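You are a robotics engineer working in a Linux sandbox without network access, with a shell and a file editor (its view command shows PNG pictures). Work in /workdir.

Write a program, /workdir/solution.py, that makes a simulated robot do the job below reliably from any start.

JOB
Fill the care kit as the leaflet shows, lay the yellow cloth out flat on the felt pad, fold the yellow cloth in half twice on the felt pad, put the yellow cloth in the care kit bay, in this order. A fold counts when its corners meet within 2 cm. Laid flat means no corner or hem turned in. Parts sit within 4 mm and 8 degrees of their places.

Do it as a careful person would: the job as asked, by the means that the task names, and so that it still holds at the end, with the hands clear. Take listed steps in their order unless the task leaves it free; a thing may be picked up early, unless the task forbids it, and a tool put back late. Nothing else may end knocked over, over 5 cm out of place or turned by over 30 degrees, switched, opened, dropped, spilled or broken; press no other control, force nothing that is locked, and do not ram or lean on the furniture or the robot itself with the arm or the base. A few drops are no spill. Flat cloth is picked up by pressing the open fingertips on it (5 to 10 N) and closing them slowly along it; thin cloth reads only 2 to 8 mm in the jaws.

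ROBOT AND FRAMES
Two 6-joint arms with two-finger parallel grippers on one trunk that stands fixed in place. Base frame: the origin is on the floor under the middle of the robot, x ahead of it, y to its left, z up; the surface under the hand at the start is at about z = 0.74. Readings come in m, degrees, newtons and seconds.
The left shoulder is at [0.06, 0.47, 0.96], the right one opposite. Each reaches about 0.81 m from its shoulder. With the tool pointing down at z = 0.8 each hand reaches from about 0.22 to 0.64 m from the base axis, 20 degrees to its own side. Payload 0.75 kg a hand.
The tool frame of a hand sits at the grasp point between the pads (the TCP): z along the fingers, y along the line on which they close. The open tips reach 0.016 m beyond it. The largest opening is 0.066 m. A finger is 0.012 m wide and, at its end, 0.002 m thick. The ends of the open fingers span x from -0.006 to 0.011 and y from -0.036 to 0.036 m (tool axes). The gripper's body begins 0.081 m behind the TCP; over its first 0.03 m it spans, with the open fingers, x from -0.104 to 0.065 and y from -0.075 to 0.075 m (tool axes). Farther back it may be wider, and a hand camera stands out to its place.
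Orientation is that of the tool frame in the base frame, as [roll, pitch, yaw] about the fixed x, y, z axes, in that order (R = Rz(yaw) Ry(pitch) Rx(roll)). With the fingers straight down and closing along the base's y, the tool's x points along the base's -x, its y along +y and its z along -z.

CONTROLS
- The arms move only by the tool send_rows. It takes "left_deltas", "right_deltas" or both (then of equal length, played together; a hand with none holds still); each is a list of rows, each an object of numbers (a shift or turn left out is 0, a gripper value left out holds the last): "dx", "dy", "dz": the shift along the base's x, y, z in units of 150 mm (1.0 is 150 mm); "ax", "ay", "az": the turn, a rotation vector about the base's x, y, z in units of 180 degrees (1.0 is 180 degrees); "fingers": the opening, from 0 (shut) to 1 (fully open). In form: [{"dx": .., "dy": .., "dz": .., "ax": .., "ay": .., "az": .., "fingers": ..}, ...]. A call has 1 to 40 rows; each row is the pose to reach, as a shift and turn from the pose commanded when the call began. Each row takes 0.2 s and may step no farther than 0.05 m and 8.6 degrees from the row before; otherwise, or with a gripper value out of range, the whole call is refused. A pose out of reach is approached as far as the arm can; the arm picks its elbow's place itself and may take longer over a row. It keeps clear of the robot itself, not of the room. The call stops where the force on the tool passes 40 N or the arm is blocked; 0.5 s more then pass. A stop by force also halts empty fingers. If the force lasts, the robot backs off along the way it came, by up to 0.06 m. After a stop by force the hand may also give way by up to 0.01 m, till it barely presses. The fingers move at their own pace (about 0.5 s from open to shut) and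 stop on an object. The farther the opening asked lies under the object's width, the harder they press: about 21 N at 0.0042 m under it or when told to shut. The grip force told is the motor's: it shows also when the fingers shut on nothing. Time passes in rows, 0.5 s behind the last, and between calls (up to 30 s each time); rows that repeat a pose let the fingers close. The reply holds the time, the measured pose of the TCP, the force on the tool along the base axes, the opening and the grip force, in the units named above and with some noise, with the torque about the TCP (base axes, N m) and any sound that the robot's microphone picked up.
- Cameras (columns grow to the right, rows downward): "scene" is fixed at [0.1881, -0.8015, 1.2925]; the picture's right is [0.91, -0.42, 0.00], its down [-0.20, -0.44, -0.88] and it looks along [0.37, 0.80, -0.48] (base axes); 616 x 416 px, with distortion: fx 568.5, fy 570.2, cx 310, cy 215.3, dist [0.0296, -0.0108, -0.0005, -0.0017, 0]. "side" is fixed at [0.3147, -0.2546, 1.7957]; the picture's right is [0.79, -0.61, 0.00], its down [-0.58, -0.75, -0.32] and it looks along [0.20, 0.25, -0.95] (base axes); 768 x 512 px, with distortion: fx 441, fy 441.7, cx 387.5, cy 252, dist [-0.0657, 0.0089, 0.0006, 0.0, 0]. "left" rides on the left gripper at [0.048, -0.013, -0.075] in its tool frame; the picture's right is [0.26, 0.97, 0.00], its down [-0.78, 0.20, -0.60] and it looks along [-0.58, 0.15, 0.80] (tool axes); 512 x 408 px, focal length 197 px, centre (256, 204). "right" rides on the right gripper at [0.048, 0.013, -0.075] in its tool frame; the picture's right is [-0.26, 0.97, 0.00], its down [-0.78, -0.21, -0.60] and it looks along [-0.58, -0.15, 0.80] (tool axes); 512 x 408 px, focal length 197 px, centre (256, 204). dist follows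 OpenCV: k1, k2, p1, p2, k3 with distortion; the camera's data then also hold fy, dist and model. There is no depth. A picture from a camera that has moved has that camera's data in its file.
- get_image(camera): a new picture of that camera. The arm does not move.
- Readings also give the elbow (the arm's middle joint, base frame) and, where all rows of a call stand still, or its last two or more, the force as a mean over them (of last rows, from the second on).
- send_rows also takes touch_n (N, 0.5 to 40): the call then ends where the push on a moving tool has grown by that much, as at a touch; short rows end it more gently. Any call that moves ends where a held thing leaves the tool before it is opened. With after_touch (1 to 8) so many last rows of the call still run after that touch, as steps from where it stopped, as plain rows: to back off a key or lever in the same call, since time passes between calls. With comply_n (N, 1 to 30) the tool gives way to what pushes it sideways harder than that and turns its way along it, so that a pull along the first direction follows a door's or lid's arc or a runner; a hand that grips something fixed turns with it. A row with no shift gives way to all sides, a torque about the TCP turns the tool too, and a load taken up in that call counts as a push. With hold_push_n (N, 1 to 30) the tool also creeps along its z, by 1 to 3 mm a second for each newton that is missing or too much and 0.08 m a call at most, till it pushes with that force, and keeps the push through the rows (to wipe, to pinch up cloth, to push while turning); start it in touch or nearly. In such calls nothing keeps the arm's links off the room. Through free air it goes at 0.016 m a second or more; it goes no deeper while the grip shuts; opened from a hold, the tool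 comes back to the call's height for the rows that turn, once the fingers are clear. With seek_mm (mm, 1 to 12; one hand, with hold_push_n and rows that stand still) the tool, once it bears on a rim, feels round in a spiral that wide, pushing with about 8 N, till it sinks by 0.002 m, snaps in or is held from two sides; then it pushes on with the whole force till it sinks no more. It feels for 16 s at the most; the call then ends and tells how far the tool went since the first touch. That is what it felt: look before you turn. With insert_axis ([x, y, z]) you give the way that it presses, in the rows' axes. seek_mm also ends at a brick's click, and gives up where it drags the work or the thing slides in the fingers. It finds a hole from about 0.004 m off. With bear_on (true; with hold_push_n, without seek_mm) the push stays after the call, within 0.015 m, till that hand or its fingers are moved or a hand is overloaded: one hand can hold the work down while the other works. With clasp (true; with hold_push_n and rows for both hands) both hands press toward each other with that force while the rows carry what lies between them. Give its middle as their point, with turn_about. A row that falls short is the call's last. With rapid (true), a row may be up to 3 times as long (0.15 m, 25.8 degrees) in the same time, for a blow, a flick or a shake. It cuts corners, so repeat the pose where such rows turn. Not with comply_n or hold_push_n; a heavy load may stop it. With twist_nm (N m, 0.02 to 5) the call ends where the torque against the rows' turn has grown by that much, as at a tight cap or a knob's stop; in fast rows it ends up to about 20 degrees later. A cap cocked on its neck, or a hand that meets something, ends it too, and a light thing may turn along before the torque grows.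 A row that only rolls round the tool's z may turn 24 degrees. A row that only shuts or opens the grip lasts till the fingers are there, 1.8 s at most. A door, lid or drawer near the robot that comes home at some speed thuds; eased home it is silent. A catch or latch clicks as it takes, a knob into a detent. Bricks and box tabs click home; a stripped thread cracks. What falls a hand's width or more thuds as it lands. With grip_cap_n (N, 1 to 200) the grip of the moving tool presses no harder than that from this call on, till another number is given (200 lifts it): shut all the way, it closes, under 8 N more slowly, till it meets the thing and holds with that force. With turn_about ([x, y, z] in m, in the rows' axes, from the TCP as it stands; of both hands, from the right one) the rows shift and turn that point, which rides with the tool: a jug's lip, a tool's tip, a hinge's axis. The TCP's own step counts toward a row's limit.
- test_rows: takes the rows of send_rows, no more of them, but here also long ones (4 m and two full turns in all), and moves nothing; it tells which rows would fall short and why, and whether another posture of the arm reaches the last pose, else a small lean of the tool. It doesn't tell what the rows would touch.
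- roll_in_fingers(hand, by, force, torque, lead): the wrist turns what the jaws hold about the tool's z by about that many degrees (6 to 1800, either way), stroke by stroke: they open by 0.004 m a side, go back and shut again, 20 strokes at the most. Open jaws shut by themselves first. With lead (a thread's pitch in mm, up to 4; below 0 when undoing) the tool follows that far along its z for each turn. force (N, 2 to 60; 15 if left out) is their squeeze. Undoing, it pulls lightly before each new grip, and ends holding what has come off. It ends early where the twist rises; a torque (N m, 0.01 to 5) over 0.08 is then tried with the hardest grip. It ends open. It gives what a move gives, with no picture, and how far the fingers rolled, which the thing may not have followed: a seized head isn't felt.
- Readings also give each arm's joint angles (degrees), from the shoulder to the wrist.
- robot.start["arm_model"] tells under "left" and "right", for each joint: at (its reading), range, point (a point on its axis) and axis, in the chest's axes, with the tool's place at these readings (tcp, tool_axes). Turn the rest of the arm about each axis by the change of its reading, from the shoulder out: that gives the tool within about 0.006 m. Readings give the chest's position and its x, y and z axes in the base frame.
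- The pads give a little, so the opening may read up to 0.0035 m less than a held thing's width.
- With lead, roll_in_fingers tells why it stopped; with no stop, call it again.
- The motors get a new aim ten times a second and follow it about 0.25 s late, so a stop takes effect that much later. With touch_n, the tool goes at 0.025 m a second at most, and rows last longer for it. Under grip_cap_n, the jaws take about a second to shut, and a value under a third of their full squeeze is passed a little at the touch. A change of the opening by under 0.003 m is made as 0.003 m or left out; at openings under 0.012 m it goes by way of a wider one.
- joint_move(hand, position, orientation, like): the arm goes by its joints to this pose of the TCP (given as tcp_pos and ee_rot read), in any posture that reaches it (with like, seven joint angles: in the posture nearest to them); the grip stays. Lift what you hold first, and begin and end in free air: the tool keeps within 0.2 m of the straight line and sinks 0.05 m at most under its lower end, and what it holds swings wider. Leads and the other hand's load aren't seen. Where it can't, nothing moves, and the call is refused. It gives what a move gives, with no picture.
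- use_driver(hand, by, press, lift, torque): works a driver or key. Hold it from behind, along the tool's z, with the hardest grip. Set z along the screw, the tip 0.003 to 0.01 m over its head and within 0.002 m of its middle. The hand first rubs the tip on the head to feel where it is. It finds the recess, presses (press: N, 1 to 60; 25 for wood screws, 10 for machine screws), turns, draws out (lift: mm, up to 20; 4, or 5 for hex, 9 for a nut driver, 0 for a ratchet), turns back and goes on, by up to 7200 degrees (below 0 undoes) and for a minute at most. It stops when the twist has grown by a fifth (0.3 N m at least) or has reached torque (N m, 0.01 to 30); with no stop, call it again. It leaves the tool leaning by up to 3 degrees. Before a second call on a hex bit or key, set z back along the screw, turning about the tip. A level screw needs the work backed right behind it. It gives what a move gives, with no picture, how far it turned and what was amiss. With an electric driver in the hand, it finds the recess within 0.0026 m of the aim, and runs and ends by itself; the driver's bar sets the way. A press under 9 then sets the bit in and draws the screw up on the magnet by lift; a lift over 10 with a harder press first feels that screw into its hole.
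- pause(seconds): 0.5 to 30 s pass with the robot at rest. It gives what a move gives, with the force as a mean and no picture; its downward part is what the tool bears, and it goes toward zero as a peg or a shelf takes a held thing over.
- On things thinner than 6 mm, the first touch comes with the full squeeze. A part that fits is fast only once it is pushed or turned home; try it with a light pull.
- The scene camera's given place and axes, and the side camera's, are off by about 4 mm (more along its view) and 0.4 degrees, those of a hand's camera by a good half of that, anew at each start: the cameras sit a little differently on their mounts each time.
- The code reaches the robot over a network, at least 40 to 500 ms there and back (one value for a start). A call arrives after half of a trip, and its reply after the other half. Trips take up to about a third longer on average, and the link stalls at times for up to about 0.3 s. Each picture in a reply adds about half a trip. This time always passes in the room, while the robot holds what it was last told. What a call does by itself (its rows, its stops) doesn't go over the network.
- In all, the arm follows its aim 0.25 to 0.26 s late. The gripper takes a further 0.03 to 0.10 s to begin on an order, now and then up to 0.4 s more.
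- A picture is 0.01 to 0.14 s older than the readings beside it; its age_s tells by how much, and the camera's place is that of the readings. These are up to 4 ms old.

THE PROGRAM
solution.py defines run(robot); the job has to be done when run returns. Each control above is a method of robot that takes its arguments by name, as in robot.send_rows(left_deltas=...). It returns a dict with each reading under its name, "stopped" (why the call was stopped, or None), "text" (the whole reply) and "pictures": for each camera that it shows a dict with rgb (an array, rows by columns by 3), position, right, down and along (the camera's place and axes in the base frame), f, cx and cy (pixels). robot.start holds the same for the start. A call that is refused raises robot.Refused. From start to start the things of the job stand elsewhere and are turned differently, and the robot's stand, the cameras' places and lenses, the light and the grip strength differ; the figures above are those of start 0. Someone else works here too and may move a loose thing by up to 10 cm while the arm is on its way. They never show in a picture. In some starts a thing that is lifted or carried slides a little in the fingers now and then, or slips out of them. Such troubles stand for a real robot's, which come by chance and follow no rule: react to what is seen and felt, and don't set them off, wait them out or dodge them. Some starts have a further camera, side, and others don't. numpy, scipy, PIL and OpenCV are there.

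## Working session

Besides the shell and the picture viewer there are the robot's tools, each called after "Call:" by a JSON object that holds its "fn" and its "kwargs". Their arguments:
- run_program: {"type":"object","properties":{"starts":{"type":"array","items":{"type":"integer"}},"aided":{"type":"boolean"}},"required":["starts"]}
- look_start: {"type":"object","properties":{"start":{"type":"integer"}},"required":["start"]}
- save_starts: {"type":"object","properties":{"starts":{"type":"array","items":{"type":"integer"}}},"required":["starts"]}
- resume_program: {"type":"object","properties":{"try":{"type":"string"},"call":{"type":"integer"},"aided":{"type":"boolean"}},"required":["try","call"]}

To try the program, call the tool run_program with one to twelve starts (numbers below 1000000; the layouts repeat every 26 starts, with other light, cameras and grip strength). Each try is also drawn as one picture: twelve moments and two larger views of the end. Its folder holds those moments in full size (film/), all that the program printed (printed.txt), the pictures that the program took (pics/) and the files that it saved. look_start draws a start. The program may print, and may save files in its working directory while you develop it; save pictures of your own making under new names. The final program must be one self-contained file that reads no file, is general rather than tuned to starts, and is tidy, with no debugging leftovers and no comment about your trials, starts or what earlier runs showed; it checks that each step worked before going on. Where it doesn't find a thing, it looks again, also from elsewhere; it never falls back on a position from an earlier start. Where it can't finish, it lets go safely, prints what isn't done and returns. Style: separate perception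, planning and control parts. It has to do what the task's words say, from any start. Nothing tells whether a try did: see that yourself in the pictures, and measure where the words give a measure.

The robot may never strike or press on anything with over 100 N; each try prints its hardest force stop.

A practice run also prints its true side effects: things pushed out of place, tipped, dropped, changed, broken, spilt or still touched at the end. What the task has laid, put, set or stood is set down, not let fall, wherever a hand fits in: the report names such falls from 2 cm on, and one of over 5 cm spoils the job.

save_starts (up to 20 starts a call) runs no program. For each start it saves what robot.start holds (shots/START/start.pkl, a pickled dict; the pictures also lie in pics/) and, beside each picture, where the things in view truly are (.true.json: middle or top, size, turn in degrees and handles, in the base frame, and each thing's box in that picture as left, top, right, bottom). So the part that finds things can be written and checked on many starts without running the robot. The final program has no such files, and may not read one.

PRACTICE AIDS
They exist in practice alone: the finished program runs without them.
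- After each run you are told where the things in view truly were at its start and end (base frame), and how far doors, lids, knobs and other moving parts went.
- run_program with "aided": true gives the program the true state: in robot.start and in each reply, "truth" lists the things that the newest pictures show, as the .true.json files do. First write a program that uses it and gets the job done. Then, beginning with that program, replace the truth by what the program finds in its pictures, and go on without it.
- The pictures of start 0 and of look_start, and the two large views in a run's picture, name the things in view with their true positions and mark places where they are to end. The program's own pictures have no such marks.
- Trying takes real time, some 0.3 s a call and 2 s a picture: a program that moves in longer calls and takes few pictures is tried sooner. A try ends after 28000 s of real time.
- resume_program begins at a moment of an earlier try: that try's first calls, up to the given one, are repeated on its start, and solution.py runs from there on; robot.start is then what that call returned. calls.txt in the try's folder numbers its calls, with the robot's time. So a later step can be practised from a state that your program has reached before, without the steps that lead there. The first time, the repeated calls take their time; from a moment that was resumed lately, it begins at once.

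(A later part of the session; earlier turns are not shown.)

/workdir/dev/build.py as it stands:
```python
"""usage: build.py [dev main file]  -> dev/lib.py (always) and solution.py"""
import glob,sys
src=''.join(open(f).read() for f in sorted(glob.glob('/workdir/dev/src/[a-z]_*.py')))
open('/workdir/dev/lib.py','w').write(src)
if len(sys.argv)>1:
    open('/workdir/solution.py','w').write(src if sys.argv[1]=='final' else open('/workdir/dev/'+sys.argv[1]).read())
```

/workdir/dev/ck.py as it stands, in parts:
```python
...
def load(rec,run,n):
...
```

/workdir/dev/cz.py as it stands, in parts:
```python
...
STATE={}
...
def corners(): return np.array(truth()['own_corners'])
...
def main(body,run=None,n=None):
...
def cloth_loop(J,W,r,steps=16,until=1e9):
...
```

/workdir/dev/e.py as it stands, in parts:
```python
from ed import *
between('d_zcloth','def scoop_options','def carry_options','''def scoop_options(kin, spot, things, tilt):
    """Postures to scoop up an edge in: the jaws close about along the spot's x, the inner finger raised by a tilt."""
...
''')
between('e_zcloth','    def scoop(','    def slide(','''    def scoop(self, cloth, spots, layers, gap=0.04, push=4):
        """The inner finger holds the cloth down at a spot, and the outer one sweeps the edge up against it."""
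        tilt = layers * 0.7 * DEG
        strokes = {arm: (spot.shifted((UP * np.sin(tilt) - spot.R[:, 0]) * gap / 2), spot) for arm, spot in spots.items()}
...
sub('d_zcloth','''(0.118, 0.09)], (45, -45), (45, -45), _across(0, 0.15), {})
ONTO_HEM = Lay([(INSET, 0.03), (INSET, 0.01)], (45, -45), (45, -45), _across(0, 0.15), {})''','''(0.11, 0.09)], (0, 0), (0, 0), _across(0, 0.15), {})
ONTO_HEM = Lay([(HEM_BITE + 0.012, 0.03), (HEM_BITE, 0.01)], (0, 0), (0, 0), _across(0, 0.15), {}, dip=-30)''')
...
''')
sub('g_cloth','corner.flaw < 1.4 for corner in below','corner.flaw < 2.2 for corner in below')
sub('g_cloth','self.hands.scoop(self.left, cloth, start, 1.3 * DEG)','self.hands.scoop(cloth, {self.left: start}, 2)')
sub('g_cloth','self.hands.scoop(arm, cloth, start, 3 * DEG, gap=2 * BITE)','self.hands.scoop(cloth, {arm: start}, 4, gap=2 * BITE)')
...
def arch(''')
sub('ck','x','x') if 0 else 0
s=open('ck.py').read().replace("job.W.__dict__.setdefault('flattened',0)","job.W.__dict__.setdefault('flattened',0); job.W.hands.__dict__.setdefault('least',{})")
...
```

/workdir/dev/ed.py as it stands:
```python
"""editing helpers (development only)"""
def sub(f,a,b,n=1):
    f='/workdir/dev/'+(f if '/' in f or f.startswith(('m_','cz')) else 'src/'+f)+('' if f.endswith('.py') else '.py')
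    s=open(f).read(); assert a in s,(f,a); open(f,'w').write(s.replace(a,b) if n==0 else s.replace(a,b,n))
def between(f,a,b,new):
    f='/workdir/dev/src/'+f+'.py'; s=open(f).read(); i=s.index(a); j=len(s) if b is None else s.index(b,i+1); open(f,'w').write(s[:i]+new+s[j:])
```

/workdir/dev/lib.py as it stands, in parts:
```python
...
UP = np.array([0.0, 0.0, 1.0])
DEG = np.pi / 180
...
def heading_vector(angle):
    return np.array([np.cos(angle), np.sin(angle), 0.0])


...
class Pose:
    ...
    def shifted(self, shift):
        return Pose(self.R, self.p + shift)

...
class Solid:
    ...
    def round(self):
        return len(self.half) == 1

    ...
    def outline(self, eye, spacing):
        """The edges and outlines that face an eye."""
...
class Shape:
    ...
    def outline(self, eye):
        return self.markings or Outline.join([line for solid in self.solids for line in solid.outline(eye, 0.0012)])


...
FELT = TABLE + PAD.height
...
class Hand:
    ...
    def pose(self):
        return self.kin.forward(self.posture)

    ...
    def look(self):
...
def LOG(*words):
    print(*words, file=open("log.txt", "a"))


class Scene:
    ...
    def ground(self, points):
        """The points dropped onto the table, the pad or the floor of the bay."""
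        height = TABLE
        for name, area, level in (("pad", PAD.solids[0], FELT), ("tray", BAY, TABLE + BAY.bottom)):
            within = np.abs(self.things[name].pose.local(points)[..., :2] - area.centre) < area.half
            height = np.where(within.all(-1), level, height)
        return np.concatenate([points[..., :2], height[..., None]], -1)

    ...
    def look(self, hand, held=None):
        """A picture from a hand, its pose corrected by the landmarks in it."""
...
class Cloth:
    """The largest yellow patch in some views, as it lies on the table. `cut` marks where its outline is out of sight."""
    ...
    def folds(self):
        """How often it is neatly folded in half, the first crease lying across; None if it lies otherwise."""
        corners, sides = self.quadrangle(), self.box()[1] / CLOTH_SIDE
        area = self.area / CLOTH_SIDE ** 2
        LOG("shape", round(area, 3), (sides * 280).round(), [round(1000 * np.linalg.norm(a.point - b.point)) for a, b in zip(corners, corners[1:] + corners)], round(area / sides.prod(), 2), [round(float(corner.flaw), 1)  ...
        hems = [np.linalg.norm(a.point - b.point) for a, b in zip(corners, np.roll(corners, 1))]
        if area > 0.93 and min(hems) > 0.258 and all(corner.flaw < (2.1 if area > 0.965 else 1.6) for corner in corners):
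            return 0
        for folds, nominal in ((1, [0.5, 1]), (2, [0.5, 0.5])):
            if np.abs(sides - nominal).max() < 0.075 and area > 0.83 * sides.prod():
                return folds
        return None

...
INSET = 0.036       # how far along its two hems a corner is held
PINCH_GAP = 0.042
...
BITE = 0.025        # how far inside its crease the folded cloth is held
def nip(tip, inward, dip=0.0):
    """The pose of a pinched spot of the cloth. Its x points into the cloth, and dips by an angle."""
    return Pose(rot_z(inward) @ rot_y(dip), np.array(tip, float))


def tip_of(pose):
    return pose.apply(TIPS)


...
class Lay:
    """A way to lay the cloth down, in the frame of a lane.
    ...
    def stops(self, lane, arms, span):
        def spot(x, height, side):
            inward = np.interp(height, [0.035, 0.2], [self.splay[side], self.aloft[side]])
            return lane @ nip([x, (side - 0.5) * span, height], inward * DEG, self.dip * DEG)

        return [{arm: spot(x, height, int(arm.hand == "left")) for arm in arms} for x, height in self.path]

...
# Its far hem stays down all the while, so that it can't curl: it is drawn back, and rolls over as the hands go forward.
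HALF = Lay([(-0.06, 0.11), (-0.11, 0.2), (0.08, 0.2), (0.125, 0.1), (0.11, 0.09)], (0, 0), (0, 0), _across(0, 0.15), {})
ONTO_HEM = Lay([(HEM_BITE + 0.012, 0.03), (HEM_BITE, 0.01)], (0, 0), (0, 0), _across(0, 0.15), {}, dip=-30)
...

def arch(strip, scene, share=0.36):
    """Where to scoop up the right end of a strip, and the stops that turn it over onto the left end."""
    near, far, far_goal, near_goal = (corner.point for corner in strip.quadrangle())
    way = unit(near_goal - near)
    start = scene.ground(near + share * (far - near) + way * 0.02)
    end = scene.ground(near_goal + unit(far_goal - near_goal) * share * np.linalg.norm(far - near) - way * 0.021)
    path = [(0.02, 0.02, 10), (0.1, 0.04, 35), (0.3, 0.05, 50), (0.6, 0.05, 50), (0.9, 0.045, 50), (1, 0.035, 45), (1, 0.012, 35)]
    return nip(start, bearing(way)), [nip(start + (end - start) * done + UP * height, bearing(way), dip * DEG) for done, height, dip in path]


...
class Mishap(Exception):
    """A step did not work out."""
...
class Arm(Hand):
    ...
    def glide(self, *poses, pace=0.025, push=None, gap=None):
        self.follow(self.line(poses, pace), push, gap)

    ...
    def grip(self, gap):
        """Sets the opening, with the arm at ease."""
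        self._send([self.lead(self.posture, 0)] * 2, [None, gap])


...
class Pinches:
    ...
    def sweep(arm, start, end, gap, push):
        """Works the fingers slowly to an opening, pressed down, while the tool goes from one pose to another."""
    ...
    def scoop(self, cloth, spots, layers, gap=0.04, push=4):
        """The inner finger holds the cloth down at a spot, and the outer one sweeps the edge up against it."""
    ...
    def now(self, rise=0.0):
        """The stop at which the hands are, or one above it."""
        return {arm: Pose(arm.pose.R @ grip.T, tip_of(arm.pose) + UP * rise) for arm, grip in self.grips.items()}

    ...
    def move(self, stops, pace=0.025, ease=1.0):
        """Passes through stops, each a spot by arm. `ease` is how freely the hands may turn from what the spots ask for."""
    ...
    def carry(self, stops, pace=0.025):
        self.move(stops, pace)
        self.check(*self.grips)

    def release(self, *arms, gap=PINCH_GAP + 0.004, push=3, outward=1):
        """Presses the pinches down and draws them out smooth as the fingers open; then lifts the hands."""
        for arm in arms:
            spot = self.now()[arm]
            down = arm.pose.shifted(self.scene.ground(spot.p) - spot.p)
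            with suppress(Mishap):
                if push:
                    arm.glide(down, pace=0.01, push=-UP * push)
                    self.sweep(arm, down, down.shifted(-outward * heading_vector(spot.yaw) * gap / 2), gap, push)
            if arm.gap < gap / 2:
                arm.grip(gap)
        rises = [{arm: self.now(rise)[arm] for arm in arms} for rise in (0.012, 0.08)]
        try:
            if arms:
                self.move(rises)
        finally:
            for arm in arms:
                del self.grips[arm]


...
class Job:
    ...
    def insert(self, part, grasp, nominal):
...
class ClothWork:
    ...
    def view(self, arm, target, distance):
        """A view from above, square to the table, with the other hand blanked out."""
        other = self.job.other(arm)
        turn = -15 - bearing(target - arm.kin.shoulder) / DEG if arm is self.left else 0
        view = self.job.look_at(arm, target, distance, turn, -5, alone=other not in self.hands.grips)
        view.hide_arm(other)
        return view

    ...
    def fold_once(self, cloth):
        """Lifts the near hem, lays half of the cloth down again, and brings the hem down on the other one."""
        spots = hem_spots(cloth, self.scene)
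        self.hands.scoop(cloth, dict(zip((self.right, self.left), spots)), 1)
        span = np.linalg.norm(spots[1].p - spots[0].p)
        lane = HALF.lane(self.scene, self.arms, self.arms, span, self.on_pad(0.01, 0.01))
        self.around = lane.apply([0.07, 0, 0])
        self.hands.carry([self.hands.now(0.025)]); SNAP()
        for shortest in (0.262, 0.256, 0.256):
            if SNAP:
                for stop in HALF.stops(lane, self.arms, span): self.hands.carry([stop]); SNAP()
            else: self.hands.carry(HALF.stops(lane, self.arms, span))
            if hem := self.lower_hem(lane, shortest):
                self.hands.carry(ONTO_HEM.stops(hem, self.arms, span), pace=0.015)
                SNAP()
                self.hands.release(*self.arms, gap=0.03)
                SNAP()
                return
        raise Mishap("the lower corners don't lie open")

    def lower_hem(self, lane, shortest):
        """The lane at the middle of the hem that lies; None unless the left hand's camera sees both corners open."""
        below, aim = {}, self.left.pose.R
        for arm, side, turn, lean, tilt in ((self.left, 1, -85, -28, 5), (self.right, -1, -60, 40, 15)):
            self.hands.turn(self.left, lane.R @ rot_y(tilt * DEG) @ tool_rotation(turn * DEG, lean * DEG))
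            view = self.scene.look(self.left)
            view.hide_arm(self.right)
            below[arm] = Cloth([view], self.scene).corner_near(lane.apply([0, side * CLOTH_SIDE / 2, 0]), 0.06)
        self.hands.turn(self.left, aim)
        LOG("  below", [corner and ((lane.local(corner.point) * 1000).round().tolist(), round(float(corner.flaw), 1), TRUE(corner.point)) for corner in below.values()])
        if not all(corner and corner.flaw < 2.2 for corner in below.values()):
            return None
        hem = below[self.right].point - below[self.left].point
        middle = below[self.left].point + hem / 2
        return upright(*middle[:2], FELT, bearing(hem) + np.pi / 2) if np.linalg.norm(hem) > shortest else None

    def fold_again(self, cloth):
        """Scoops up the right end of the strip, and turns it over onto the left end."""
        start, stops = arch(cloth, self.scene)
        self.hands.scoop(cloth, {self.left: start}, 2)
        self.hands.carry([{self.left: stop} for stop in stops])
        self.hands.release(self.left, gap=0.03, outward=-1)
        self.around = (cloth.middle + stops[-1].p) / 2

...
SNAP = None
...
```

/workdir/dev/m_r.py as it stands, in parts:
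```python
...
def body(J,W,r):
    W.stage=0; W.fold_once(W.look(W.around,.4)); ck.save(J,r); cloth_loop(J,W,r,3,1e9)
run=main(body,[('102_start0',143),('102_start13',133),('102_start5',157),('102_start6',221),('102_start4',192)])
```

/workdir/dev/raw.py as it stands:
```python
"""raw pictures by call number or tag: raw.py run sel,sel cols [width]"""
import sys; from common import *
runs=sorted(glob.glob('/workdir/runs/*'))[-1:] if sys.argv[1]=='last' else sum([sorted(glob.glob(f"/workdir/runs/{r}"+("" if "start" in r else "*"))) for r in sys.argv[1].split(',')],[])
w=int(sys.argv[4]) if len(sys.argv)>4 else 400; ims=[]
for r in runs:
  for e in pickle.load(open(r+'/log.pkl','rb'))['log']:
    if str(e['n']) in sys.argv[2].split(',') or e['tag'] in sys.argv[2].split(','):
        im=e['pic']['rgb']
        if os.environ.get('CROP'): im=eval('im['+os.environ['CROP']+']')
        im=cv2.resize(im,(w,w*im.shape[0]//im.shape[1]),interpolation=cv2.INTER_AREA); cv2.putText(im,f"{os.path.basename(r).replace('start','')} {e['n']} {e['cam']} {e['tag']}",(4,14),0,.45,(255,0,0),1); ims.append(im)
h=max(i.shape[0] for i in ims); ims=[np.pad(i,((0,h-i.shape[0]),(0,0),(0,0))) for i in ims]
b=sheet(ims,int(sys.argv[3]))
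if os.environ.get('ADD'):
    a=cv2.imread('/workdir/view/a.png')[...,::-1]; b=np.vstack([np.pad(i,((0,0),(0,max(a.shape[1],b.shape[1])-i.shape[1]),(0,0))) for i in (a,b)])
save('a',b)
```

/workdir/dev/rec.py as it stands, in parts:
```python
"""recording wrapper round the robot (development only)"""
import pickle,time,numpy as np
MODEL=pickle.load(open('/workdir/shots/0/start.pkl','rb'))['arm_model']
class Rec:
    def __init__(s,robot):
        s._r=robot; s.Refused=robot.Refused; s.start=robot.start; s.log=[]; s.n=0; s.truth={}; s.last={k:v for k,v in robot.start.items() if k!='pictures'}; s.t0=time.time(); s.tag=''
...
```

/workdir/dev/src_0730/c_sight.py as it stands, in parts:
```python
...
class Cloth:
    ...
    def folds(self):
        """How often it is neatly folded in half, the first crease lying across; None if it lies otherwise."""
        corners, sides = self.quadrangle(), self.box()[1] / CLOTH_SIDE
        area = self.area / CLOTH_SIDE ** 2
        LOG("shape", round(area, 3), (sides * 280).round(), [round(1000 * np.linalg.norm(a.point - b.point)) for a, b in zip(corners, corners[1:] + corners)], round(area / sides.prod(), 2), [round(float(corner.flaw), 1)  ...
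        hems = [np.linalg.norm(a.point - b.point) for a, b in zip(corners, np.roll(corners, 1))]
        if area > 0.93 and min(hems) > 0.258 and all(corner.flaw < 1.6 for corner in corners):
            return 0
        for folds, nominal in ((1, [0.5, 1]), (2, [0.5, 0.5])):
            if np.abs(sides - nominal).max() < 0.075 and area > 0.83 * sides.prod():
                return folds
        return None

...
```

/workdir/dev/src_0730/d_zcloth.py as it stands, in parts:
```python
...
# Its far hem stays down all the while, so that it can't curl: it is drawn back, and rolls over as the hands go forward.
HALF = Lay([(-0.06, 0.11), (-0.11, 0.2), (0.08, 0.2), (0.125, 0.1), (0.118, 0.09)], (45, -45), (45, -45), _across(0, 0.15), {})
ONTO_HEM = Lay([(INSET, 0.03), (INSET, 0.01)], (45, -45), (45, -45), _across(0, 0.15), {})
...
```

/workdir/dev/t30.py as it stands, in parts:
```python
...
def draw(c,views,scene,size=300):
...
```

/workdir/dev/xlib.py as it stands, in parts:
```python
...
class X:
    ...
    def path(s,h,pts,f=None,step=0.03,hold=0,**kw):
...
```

View /workdir/view/a.png

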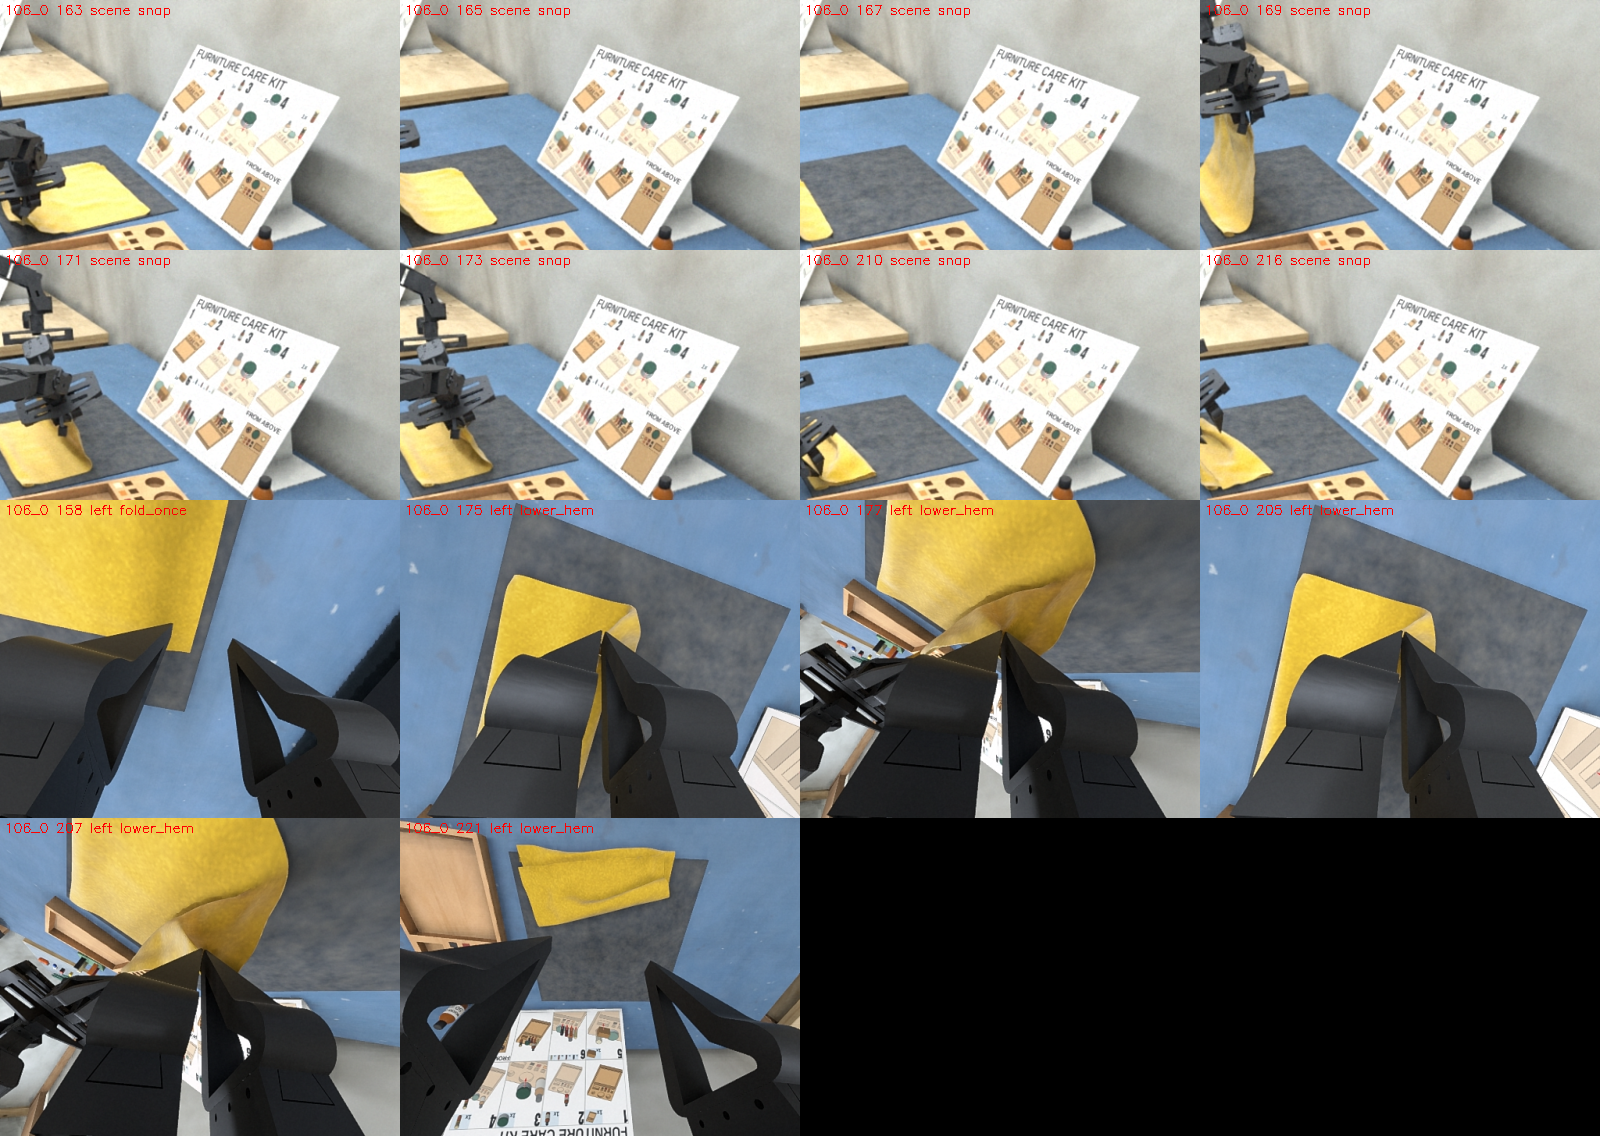

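```bash
cd /workdir/dev; cat > e2.py <<'E'
from ed import *
sub('d_zcloth',"[(-0.06, 0.11), (-0.11, 0.2), (0.08, 0.2), (0.125, 0.1), (0.11, 0.09)]","[(-0.06, 0.11), (-0.11, 0.225), (0, 0.235), (0.10, 0.23), (0.14, 0.12), (0.12, 0.09)]")
sub('g_cloth',"for shortest in (0.262, 0.256, 0.256):","for shortest in (0.25,):")
sub('g_cloth',"        self.hands.carry([self.hands.now(0.025)]); SNAP()\n","        self.hands.carry([self.hands.now(0.025)])\n")
sub('m_r',"cloth_loop(J,W,r,3,1e9)","""
    c=W.look(W.around,.3)
    if c.folds()==1:
        W.fold_again(c); W.look(W.around,.3).folds()""")
E
PYTHONPATH=. python e2.py; python build.py m_r.py; cat m_r.py
```

```text
import sys; sys.path.insert(0,'/workdir/dev')
from cz import *
def snap():
    r=STATE['r']; t=r.tag; r.tag='snap'; r.get_image(camera='scene'); r.tag=t; LOG('  snap',(corners()*1000).round().astype(int).tolist(),r.last['left_finger_gap'],r.last['right_finger_gap'])
lib.SNAP=snap
def body(J,W,r):
    W.stage=0; W.fold_once(W.look(W.around,.4)); ck.save(J,r); 
    c=W.look(W.around,.3)
    if c.folds()==1:
        W.fold_again(c); W.look(W.around,.3).folds()
run=main(body,[('102_start0',143),('102_start13',133),('102_start5',157),('102_start6',221),('102_start4',192)])
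```

Call:
{"fn": "resume_program", "kwargs": {"try": "102_start0", "call": 143, "aided": true}}

```text
start 0: the program ran to its end; ended at 295 s after 39 calls; force stops 0; side effects: ck cloth is still touched; picture: runs/107_start0/film.png
truly, at the start (base frame, m): care kit tray middle [0.501, -0.112, 0.753], turned -95.0 degrees; small oil bottle middle [0.746, -0.207, 0.783], turned -114.0 degrees; beeswax tin middle [0.707, -0.355, 0.752], turned -89.0 degrees; round wax dauber middle [0.672, -0.287, 0.776], turned -94.0 degrees; cork rubbing block middle [0.628, -0.389, 0.756], turned -110.0 degrees; cream filler stick middle [0.456, -0.35, 0.774], turned -77.0 degrees; orange filler stick middle [0.485, -0.291, 0.774], turned -77.0 degrees; red filler stick middle [0.496, -0.34, 0.774], turned -77.0 degrees; black filler stick middle [0.444, -0.301, 0.774], turned -77.0 degrees; yellow cloth middle [0.54, 0.24, 0.763], its own corners [[0.505, 0.229, 0.744], [0.56, 0.159, 0.744], [0.48, 0.21, 0.769], [0.612, 0.332, 0.748]], 20% lying open; felt pad top [0.555, 0.215, 0.743], turned -90.0 degrees; care kit bay top [0.448, -0.107, 0.746], turned -95.0 degrees; wax stick block middle [0.47, -0.32, 0.749], turned -77.0 degrees
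truly, at the end (base frame, m): care kit tray middle [0.501, -0.112, 0.753], turned -95.0 degrees; small oil bottle middle [0.746, -0.207, 0.783], turned -114.0 degrees; beeswax tin middle [0.707, -0.355, 0.752], turned -89.0 degrees; round wax dauber middle [0.672, -0.287, 0.776], turned -94.0 degrees; cork rubbing block middle [0.628, -0.389, 0.756], turned -110.0 degrees; cream filler stick middle [0.456, -0.35, 0.774], turned -77.0 degrees; orange filler stick middle [0.485, -0.291, 0.774], turned -77.0 degrees; red filler stick middle [0.496, -0.34, 0.774], turned -77.0 degrees; black filler stick middle [0.444, -0.301, 0.774], turned -77.0 degrees; yellow cloth middle [0.48, 0.113, 0.757], its own corners [[0.394, 0.058, 0.788], [0.477, 0.187, 0.744], [0.427, 0.118, 0.757], [0.504, 0.071, 0.832]], 33% lying open; felt pad top [0.555, 0.215, 0.743], turned -90.0 degrees; care kit bay top [0.448, -0.107, 0.746], turned -95.0 degrees; leaflet middle [0.859, 0.066, 0.873], turned -88.0 degrees; wax stick block middle [0.47, -0.32, 0.749], turned -77.0 degrees
age=0; W.fold_once(W.look(W.around,.4)); ck.save(J,r);
               ~~~~~~~~~~~^^^^^^^^^^^^^^^^^^^^^
  File "/workdir/dev/cz.py", line 35, in g
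    r=STATE['r']; r.tag=name; lib.LOG(f'[{r.n}] t={r.last["clock"]:.0f} {name}'); return f(s,*a,**k)
                                                                                         ~^^^^^^^^^^
  File "/workdir/dev/lib.py", line 2454, in fold_once
    raise Mishap("the lower corners don't lie open")
lib.Mishap: the lower corners don't lie open

real 147 sim 294.8 calls 182 pics 12
```

```bash
cd /workdir; cut -c1-250 runs/107*/log.txt
```

```text
[147] t=234 fold_once
  choose 2.0 [[53.0, 65.0, 43.0, 17.0, 53.0, -44.0], [24.0, 29.0, 113.0, 20.0, 33.0, 97.0]]
  scoop right [-3.   4.3  2.5] gap 0.0016
  scoop left [ 0.4 -2.9  1.5] gap 0.001
lane [0.4   0.199 0.743] 0 0.0
  STOPPED stopped in row 3 (left hand): the held thing left the tool; the comman
  snap [[546, -10, 751], [612, 239, 744], [360, 305, 744], [348, 70, 865]] 0.0006 0.0016
  snap [[363, -2, 751], [476, 186, 744], [235, 156, 742], [284, 66, 973]] 0.0006 0.0016
  snap [[362, -2, 746], [476, 186, 744], [377, 93, 746], [392, 66, 983]] 0.0006 0.0016
  snap [[371, 27, 779], [476, 186, 744], [424, 108, 764], [492, 65, 971]] 0.0006 0.0016
  snap [[395, 58, 788], [477, 187, 744], [427, 118, 757], [530, 66, 859]] 0.0006 0.0016
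  snap [[394, 58, 788], [477, 187, 744], [427, 118, 757], [504, 71, 830]] 0.0006 0.0016
[176] t=276 lower_hem
  below [None, ([19.0, -109.0, -3.0], 3.8, [-9, -27, -17])]
ck 182
```

```bash
cd /workdir/dev; cp src_0730/*.py src/; cat > e2.py <<'E'
from ed import *
sub('c_sight',"all(corner.flaw < 1.6 for corner in corners)","all(corner.flaw < (2.1 if area > 0.965 else 1.6) for corner in corners)")
sub('d_zcloth',"[(-0.06, 0.11), (-0.11, 0.2), (0.08, 0.2), (0.125, 0.1), (0.118, 0.09)]","[(-0.06, 0.11), (-0.11, 0.205), (0.08, 0.205), (0.125, 0.1), (0.118, 0.09)]")
sub('d_zcloth',"ONTO_HEM = Lay([(INSET, 0.03), (INSET, 0.01)]","ONTO_HEM = Lay([(0.03, 0.03), (0.024, 0.01)]")
between('e_zcloth','    def release(','        rises = ','''    def release(self, *arms, gap=PINCH_GAP + 0.004, push=3, draw=None):
        """Presses the pinches down and draws them out as the fingers open, by default away from the cloth; then lifts the hands."""
        for arm in arms:
            spot = self.now()[arm]
            down = arm.pose.shifted(self.scene.ground(spot.p) - spot.p)
            with suppress(Mishap):
                if push:
                    arm.glide(down, pace=0.01, push=-UP * push)
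                    self.sweep(arm, down, down.shifted(draw[arm] if draw else -heading_vector(spot.yaw) * gap / 2), gap, push)
            if arm.gap < gap / 2:
                arm.grip(gap)
''')
between('g_cloth','        for shortest in','    def lower_hem','''        for shortest in (0.258, 0.25):
            self.hands.carry(HALF.stops(lane, self.arms, span))
            if hem := self.lower_hem(lane, shortest):
                self.hands.carry(ONTO_HEM.stops(hem, self.arms, span), pace=0.015)
                SNAP()
                self.hands.release(*self.arms, draw={arm: hem.R @ [-0.004, arm.kin.shoulder[1] / 0.47 * 0.018, 0] for arm in self.arms})
                SNAP()
                return
        raise Mishap("the lower corners don't lie open")

''')
sub('g_cloth','corner.flaw < 1.4 for corner in below','corner.flaw < 2.2 for corner in below')
sub('g_cloth','self.hands.scoop(self.left, cloth, start, 1.3 * DEG)','self.hands.scoop(self.left, cloth, start, 1.3 * DEG, gap=2 * BITE)')
sub('g_cloth','self.hands.release(self.left, gap=0.03, outward=-1)','self.hands.release(self.left, gap=0.03, draw={self.left: heading_vector(start.yaw) * 0.015})')
sub('d_zcloth','way * 0.02)','way * BITE)')
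sub('d_zcloth','way * 0.021)','way * (BITE + 0.001))')
sub('d_zcloth','share=0.36','share=0.42')
sub('m_r',"LOG('  snap',","LOG('  snap',[(tip_of(a.pose)*1000).round().tolist() for a in STATE['J'].arms],")
sub('m_r',"    W.stage=0;","    STATE['J']=J; W.stage=0;")
E
PYTHONPATH=. python e2.py; python build.py m_r.py
```

```text
(no output)
```

Call:
{"fn": "resume_program", "kwargs": {"try": "102_start0", "call": 143, "aided": true}}

```text
start 0: the program ran to its end; ended at 322 s after 55 calls; force stops 0; side effects: none; picture: runs/108_start0/film.png
truly, at the start (base frame, m): care kit tray middle [0.501, -0.112, 0.753], turned -95.0 degrees; small oil bottle middle [0.746, -0.207, 0.783], turned -114.0 degrees; beeswax tin middle [0.707, -0.355, 0.752], turned -89.0 degrees; round wax dauber middle [0.672, -0.287, 0.776], turned -94.0 degrees; cork rubbing block middle [0.628, -0.389, 0.756], turned -110.0 degrees; cream filler stick middle [0.456, -0.35, 0.774], turned -77.0 degrees; orange filler stick middle [0.485, -0.291, 0.774], turned -77.0 degrees; red filler stick middle [0.496, -0.34, 0.774], turned -77.0 degrees; black filler stick middle [0.444, -0.301, 0.774], turned -77.0 degrees; yellow cloth middle [0.54, 0.24, 0.763], its own corners [[0.505, 0.229, 0.744], [0.56, 0.159, 0.744], [0.48, 0.21, 0.769], [0.612, 0.332, 0.748]], 20% lying open; felt pad top [0.555, 0.215, 0.743], turned -90.0 degrees; care kit bay top [0.448, -0.107, 0.746], turned -95.0 degrees; wax stick block middle [0.47, -0.32, 0.749], turned -77.0 degrees
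truly, at the end (base frame, m): care kit tray middle [0.501, -0.112, 0.753], turned -95.0 degrees; small oil bottle middle [0.746, -0.207, 0.783], turned -114.0 degrees; beeswax tin middle [0.707, -0.355, 0.752], turned -89.0 degrees; round wax dauber middle [0.672, -0.287, 0.776], turned -94.0 degrees; cork rubbing block middle [0.628, -0.389, 0.756], turned -110.0 degrees; cream filler stick middle [0.456, -0.35, 0.774], turned -77.0 degrees; orange filler stick middle [0.485, -0.291, 0.774], turned -77.0 degrees; red filler stick middle [0.496, -0.34, 0.774], turned -77.0 degrees; black filler stick middle [0.444, -0.301, 0.774], turned -77.0 degrees; yellow cloth middle [0.484, 0.269, 0.755], its own corners [[0.448, 0.33, 0.755], [0.44, 0.331, 0.76], [0.436, 0.328, 0.762], [0.47, 0.343, 0.781]], 24% lying open; felt pad top [0.555, 0.215, 0.743], turned -90.0 degrees; care kit bay top [0.448, -0.107, 0.746], turned -95.0 degrees; wax stick block middle [0.47, -0.32, 0.749], turned -77.0 degrees; leaflet middle [0.859, 0.066, 0.873], turned -88.0 degrees
real 189 sim 321.8 calls 198 pics 12
```

```bash
cd /workdir; cut -c1-250 runs/108*/log.txt; cd dev; python - <<'E'
import pickle
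L=pickle.load(open('/workdir/runs/108_start0/log.pkl','rb'))['log']
print([(e['n'],e['cam'][0],e['tag'][:6]) for e in L][:40])
E
```

```text
[147] t=234 fold_once
  choose 0.8 [[58.0, 64.0, 44.0, -7.0, 51.0, 17.0], [28.0, 33.0, 103.0, 0.0, 43.0, -14.0]]
  pinch right 0.5 [-27, -20, -22] [-1.0, 3.0, 3.0] gap 0.0024
  pinch left 0.4 [-38, 30, -26] [2.0, 0.0, 1.0] gap 0.0028
lane [0.4   0.199 0.743] 0 0.0
[163] t=266 lower_hem
  below [([35.0, 147.0, -3.0], 1.8, [-5, 17, -20]), ([7.0, -140.0, -3.0], 1.8, [0, -15, -4])]
  snap [[453.0, 300.0, 754.0], [434.0, 99.0, 753.0]] [[405, 73, 744], [441, 328, 761], [455, 303, 772], [423, 81, 766]] 0.0028 0.0024
  snap [[450.0, 316.0, 824.0], [428.0, 85.0, 825.0]] [[399, 73, 744], [440, 333, 760], [439, 331, 762], [418, 71, 752]] 0.0458 0.0458
ck 177
shape 0.498 [151. 283.] [147, 257, 134, 270] 0.91 [0.6, 0.5, 1.0, 2.0] [[-6, 5], [122, -6], [120, -12], [-12, 12]] (0.5, [[0, 0, 0], [41, 260, 16], [40, 258, 18], [19, -2, 8]], [3, 21, 261, 262, 263, 264])
[183] t=296 fold_again
  choose 0.0 [[45.0, 58.0, 53.0, -1.0, 70.0, 38.0]]
  scoop left [-1.7 -3.2  3.5] gap 0.0084
shape 0.236 [144. 153.] [148, 94, 137, 128] 0.84 [0.4, 2.2, 0.5, 2.5] [[-38, -113], [98, -107], [93, -28], [-12, 8]] (0.24, [[0, 0, 0], [-8, 1, 5], [-12, -2, 7], [22, 13, 26]], [5, 9, 14, 36, 39, 42])
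ck 198
[(145, 'l', ''), (147, 'l', ''), (150, 'r', 'fold_o'), (158, 'l', 'fold_o'), (165, 'l', 'lower_'), (167, 'l', 'lower_'), (170, 's', 'snap'), (176, 's', 'snap'), (181, 'l', 'lower_'), (183, 'l', 'lower_'), (186, 'l', 'fold_a'), (197, 'l', 'fold_a')]
```

```bash
cd /workdir/dev; CROP="60:260,100:400" python raw.py 108 170,176 4 400; ADD=1 python raw.py 108 165,167,183,186,197 3 530; 
```

```text
(no output)
```

View /workdir/view/a.png

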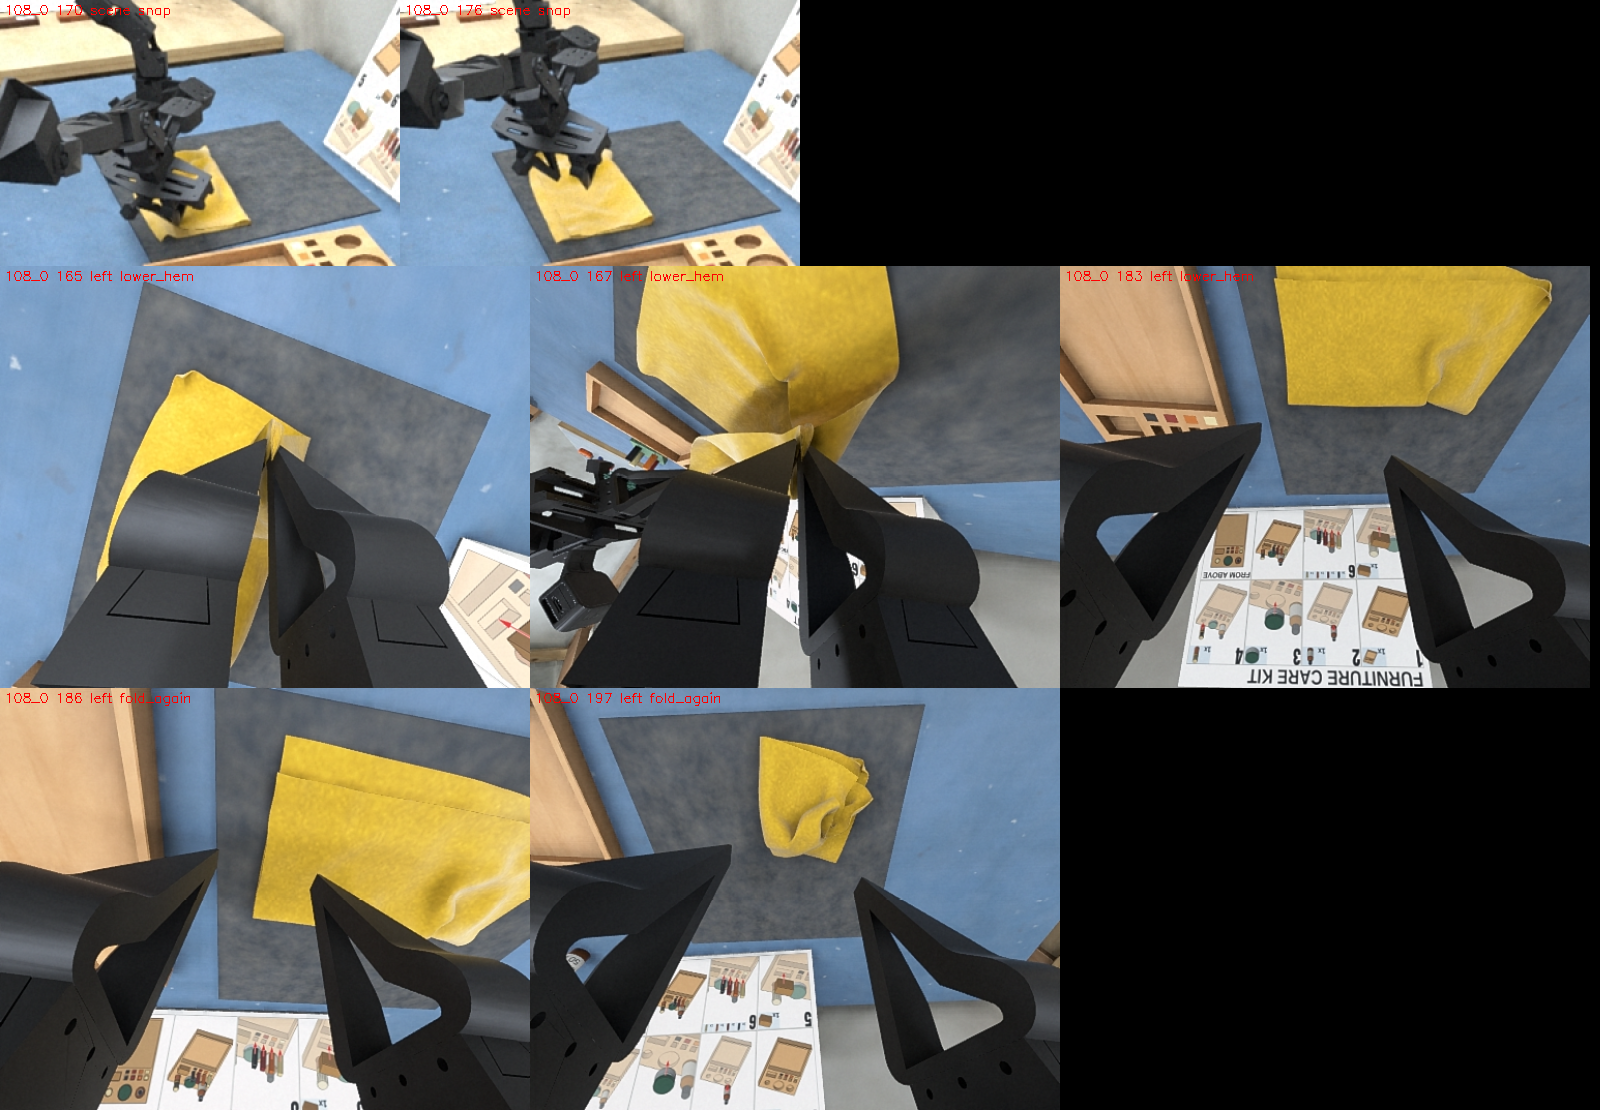

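```bash
cd /workdir/dev; cp -r src src_pinchfold; cp src_0730/*.py src/; PYTHONPATH=. python - <<'E'
exec(open('e.py').read().split("sub('ck'")[0])
sub('c_sight',"all(corner.flaw < 1.6 for corner in corners)","all(corner.flaw < (2.1 if area > 0.965 else 1.6) for corner in corners)")
sub('d_zcloth',"[(-0.06, 0.11), (-0.11, 0.2), (0.08, 0.2), (0.125, 0.1), (0.11, 0.09)]","[(-0.06, 0.11), (-0.11, 0.225), (0, 0.235), (0.10, 0.23), (0.14, 0.12), (0.12, 0.09)]")
sub('e_zcloth',"gap=0.04, push=4):","gap=0.04, push=4, tilt=None):")
sub('e_zcloth',"tilt = layers * 0.7 * DEG","tilt = tilt or layers * 0.7 * DEG")
E
cat > m_x.py <<'E'
import sys; sys.path.insert(0,'/workdir/dev')
from cz import *
def body(J,W,r):
    H=W.hands; H.least={}
    lib.Cloth.agrees=lambda *a:True
    trials=[('left',.10,20,.7,4),('left',.14,20,2,4),('left',.18,16,2,4),('left',.22,24,2,4),('left',.06,20,3.5,4),
            ('left',.12,24,.7,4),('left',.16,16,.7,4),('left',.20,20,2,7),('left',.08,28,2,4),('left',.24,20,.7,7),('left',.14,24,3.5,4),('left',.19,20,2,2)]
    c=Cloth([W.view(J.left,np.array([.45,.2,FELT]),.4)],J.scene)
    for hand,along,bite,tilt,push in trials:
        arm=getattr(J,hand); K=corners(); K=K[np.argsort(K[:,0])[:2]]; K=K[np.argsort(K[:,1])]
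        y=K[0,1]+along
        def hemx(c):
            o=c.outline[(np.abs(c.outline[:,1]-y)<.003)&~c.cut]; return o[:,0].min() if len(o) else np.nan
        x=hemx(c)
        if not np.isfinite(x): x=K[:,0].mean()-.004
        spot=nip([x+bite/1000,y,FELT],0); r.tag='sc'
        try:
            H.scoop(c,{arm:spot},1,gap=bite/1000+.018,push=push,tilt=tilt*DEG); g0=arm.gap
            H.move([{arm:nip(spot.p+[-.003,0,.03],0)}]); g1=arm.gap
            r.tag='up'; J.scene.look(arm); r.tag='sc'
            H.move([{arm:nip(spot.p+[-.002,0,.01],0,-30*DEG)}]); g2=arm.gap; xt=tip_of(arm.pose)[0]
            H.release(arm,gap=.03)
        except Mishap as e: LOG('MISHAP',e); H.release(*H.grips,push=0); g0=g1=g2=xt=np.nan
        r.tag='after'; c=Cloth([W.view(J.left,np.array([.42,.2,FELT]),.25)],J.scene)
        LOG('TRIAL',hand,along,bite,tilt,push,'gaps',g0,g1,g2,'hem',round(x,3),'->',round(hemx(c),3),'tip',round(xt,3))
run=main(body,'102_start0',143)
E
python build.py m_x.py
```

```text
(no output)
```

Call:
{"fn": "resume_program", "kwargs": {"try": "102_start0", "call": 143, "aided": true}}

```text
start 0: the program ran to its end; ended at 494 s after 192 calls; force stops 0; side effects: none; picture: runs/109_start0/film.png
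truly, at the start (base frame, m): care kit tray middle [0.501, -0.112, 0.753], turned -95.0 degrees; small oil bottle middle [0.746, -0.207, 0.783], turned -114.0 degrees; beeswax tin middle [0.707, -0.355, 0.752], turned -89.0 degrees; round wax dauber middle [0.672, -0.287, 0.776], turned -94.0 degrees; cork rubbing block middle [0.628, -0.389, 0.756], turned -110.0 degrees; cream filler stick middle [0.456, -0.35, 0.774], turned -77.0 degrees; orange filler stick middle [0.485, -0.291, 0.774], turned -77.0 degrees; red filler stick middle [0.496, -0.34, 0.774], turned -77.0 degrees; black filler stick middle [0.444, -0.301, 0.774], turned -77.0 degrees; yellow cloth middle [0.54, 0.24, 0.763], its own corners [[0.505, 0.229, 0.744], [0.56, 0.159, 0.744], [0.48, 0.21, 0.769], [0.612, 0.332, 0.748]], 20% lying open; felt pad top [0.555, 0.215, 0.743], turned -90.0 degrees; care kit bay top [0.448, -0.107, 0.746], turned -95.0 degrees; wax stick block middle [0.47, -0.32, 0.749], turned -77.0 degrees
truly, at the end (base frame, m): care kit tray middle [0.501, -0.112, 0.753], turned -95.0 degrees; small oil bottle middle [0.746, -0.207, 0.783], turned -114.0 degrees; beeswax tin middle [0.707, -0.355, 0.752], turned -89.0 degrees; round wax dauber middle [0.672, -0.287, 0.776], turned -94.0 degrees; cork rubbing block middle [0.628, -0.389, 0.756], turned -110.0 degrees; cream filler stick middle [0.456, -0.35, 0.774], turned -77.0 degrees; orange filler stick middle [0.485, -0.291, 0.774], turned -77.0 degrees; red filler stick middle [0.496, -0.34, 0.774], turned -77.0 degrees; black filler stick middle [0.444, -0.301, 0.774], turned -77.0 degrees; yellow cloth middle [0.465, 0.188, 0.745], its own corners [[0.601, 0.052, 0.753], [0.598, 0.317, 0.744], [0.327, 0.322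, 0.743], [0.333, 0.059, 0.741]], 96% lying open; felt pad top [0.555, 0.215, 0.743], turned -90.0 degrees; care kit bay top [0.448, -0.107, 0.746], turned -95.0 degrees; wax stick block middle [0.47, -0.32, 0.749], turned -77.0 degrees; leaflet middle [0.859, 0.066, 0.873], turned -88.0 degrees
real 329 sim 493.6 calls 335 pics 37
```

```bash
cd /workdir; grep -v choose runs/109*/log.txt | cut -c1-250; cd dev; CROP="60:260,130:380" python raw.py 109 up 6 260; ADD=1 CROP="0:200,60:460" python raw.py 109 after 4 390
```

```text
  scoop left [-1.5 -3.7  1. ] gap 0.0018
TRIAL left 0.1 20 0.7 4 gaps 0.0018 0.0018 0.0018 hem 0.39 -> 0.38 tip 0.408
  scoop left [-0.9 -2.7  1.3] gap 0.0018
TRIAL left 0.14 20 2 4 gaps 0.0018 0.0018 0.0018 hem 0.377 -> 0.365 tip 0.399
  scoop left [-0.9 -3.7  1.2] gap 0.0014
  STOPPED stopped in row 3 (left hand): the held thing left the tool; the comman
TRIAL left 0.18 16 2 4 gaps 0.0014 0.0 0.0 hem 0.363 -> 0.342 tip 0.377
  scoop left [ 0.5 -0.3 -0.5] gap 0.0
TRIAL left 0.22 24 2 4 gaps 0.0 0.0 0.0 hem 0.339 -> 0.602 tip 0.361
  scoop left [-6.4 -1.6 -0.5] gap 0.0018
TRIAL left 0.06 20 3.5 4 gaps 0.0018 0.0018 0.0018 hem 0.357 -> 0.345 tip 0.372
  scoop left [ 1.1  1.9 -1.5] gap 0.0
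  STOPPED stopped in row 4 (left hand): the held thing left the tool; the comman
TRIAL left 0.12 24 0.7 4 gaps 0.0 0.0 0.0 hem 0.333 -> 0.596 tip 0.353
  scoop left [-0.4 -2.7  3.1] gap 0.0022
  STOPPED stopped in row 4 (left hand): the held thing left the tool; the comman
TRIAL left 0.16 16 0.7 4 gaps 0.0022 0.0 0.0 hem 0.591 -> 0.334 tip 0.603
   reg left tray r0 sup 0.78 n 76 chi 1.9
  scoop left [ 2.1 -3.   1.8] gap 0.0028
TRIAL left 0.2 20 2 7 gaps 0.0028 0.0018 0.0018 hem 0.33 -> 0.338 tip 0.35
  scoop left [-0.7  1.  -2.2] gap 0.002
TRIAL left 0.08 28 2 4 gaps 0.002 0.002 0.002 hem 0.342 -> 0.326 tip 0.368
  scoop left [ 1.3 -4.   1.2] gap 0.0026
TRIAL left 0.24 20 0.7 7 gaps 0.0026 0.0024 0.0024 hem 0.595 -> 0.361 tip 0.612
  scoop left [-6.3 -0.3 -1.8] gap 0.0022
TRIAL left 0.14 24 3.5 4 gaps 0.0022 0.0022 0.0022 hem 0.349 -> 0.356 tip 0.37
  scoop left [ 1.1  1.1 -0.3] gap 0.0
TRIAL left 0.19 20 2 2 gaps 0.0 0.0 0.0 hem 0.346 -> 0.601 tip 0.366
ck 335
```

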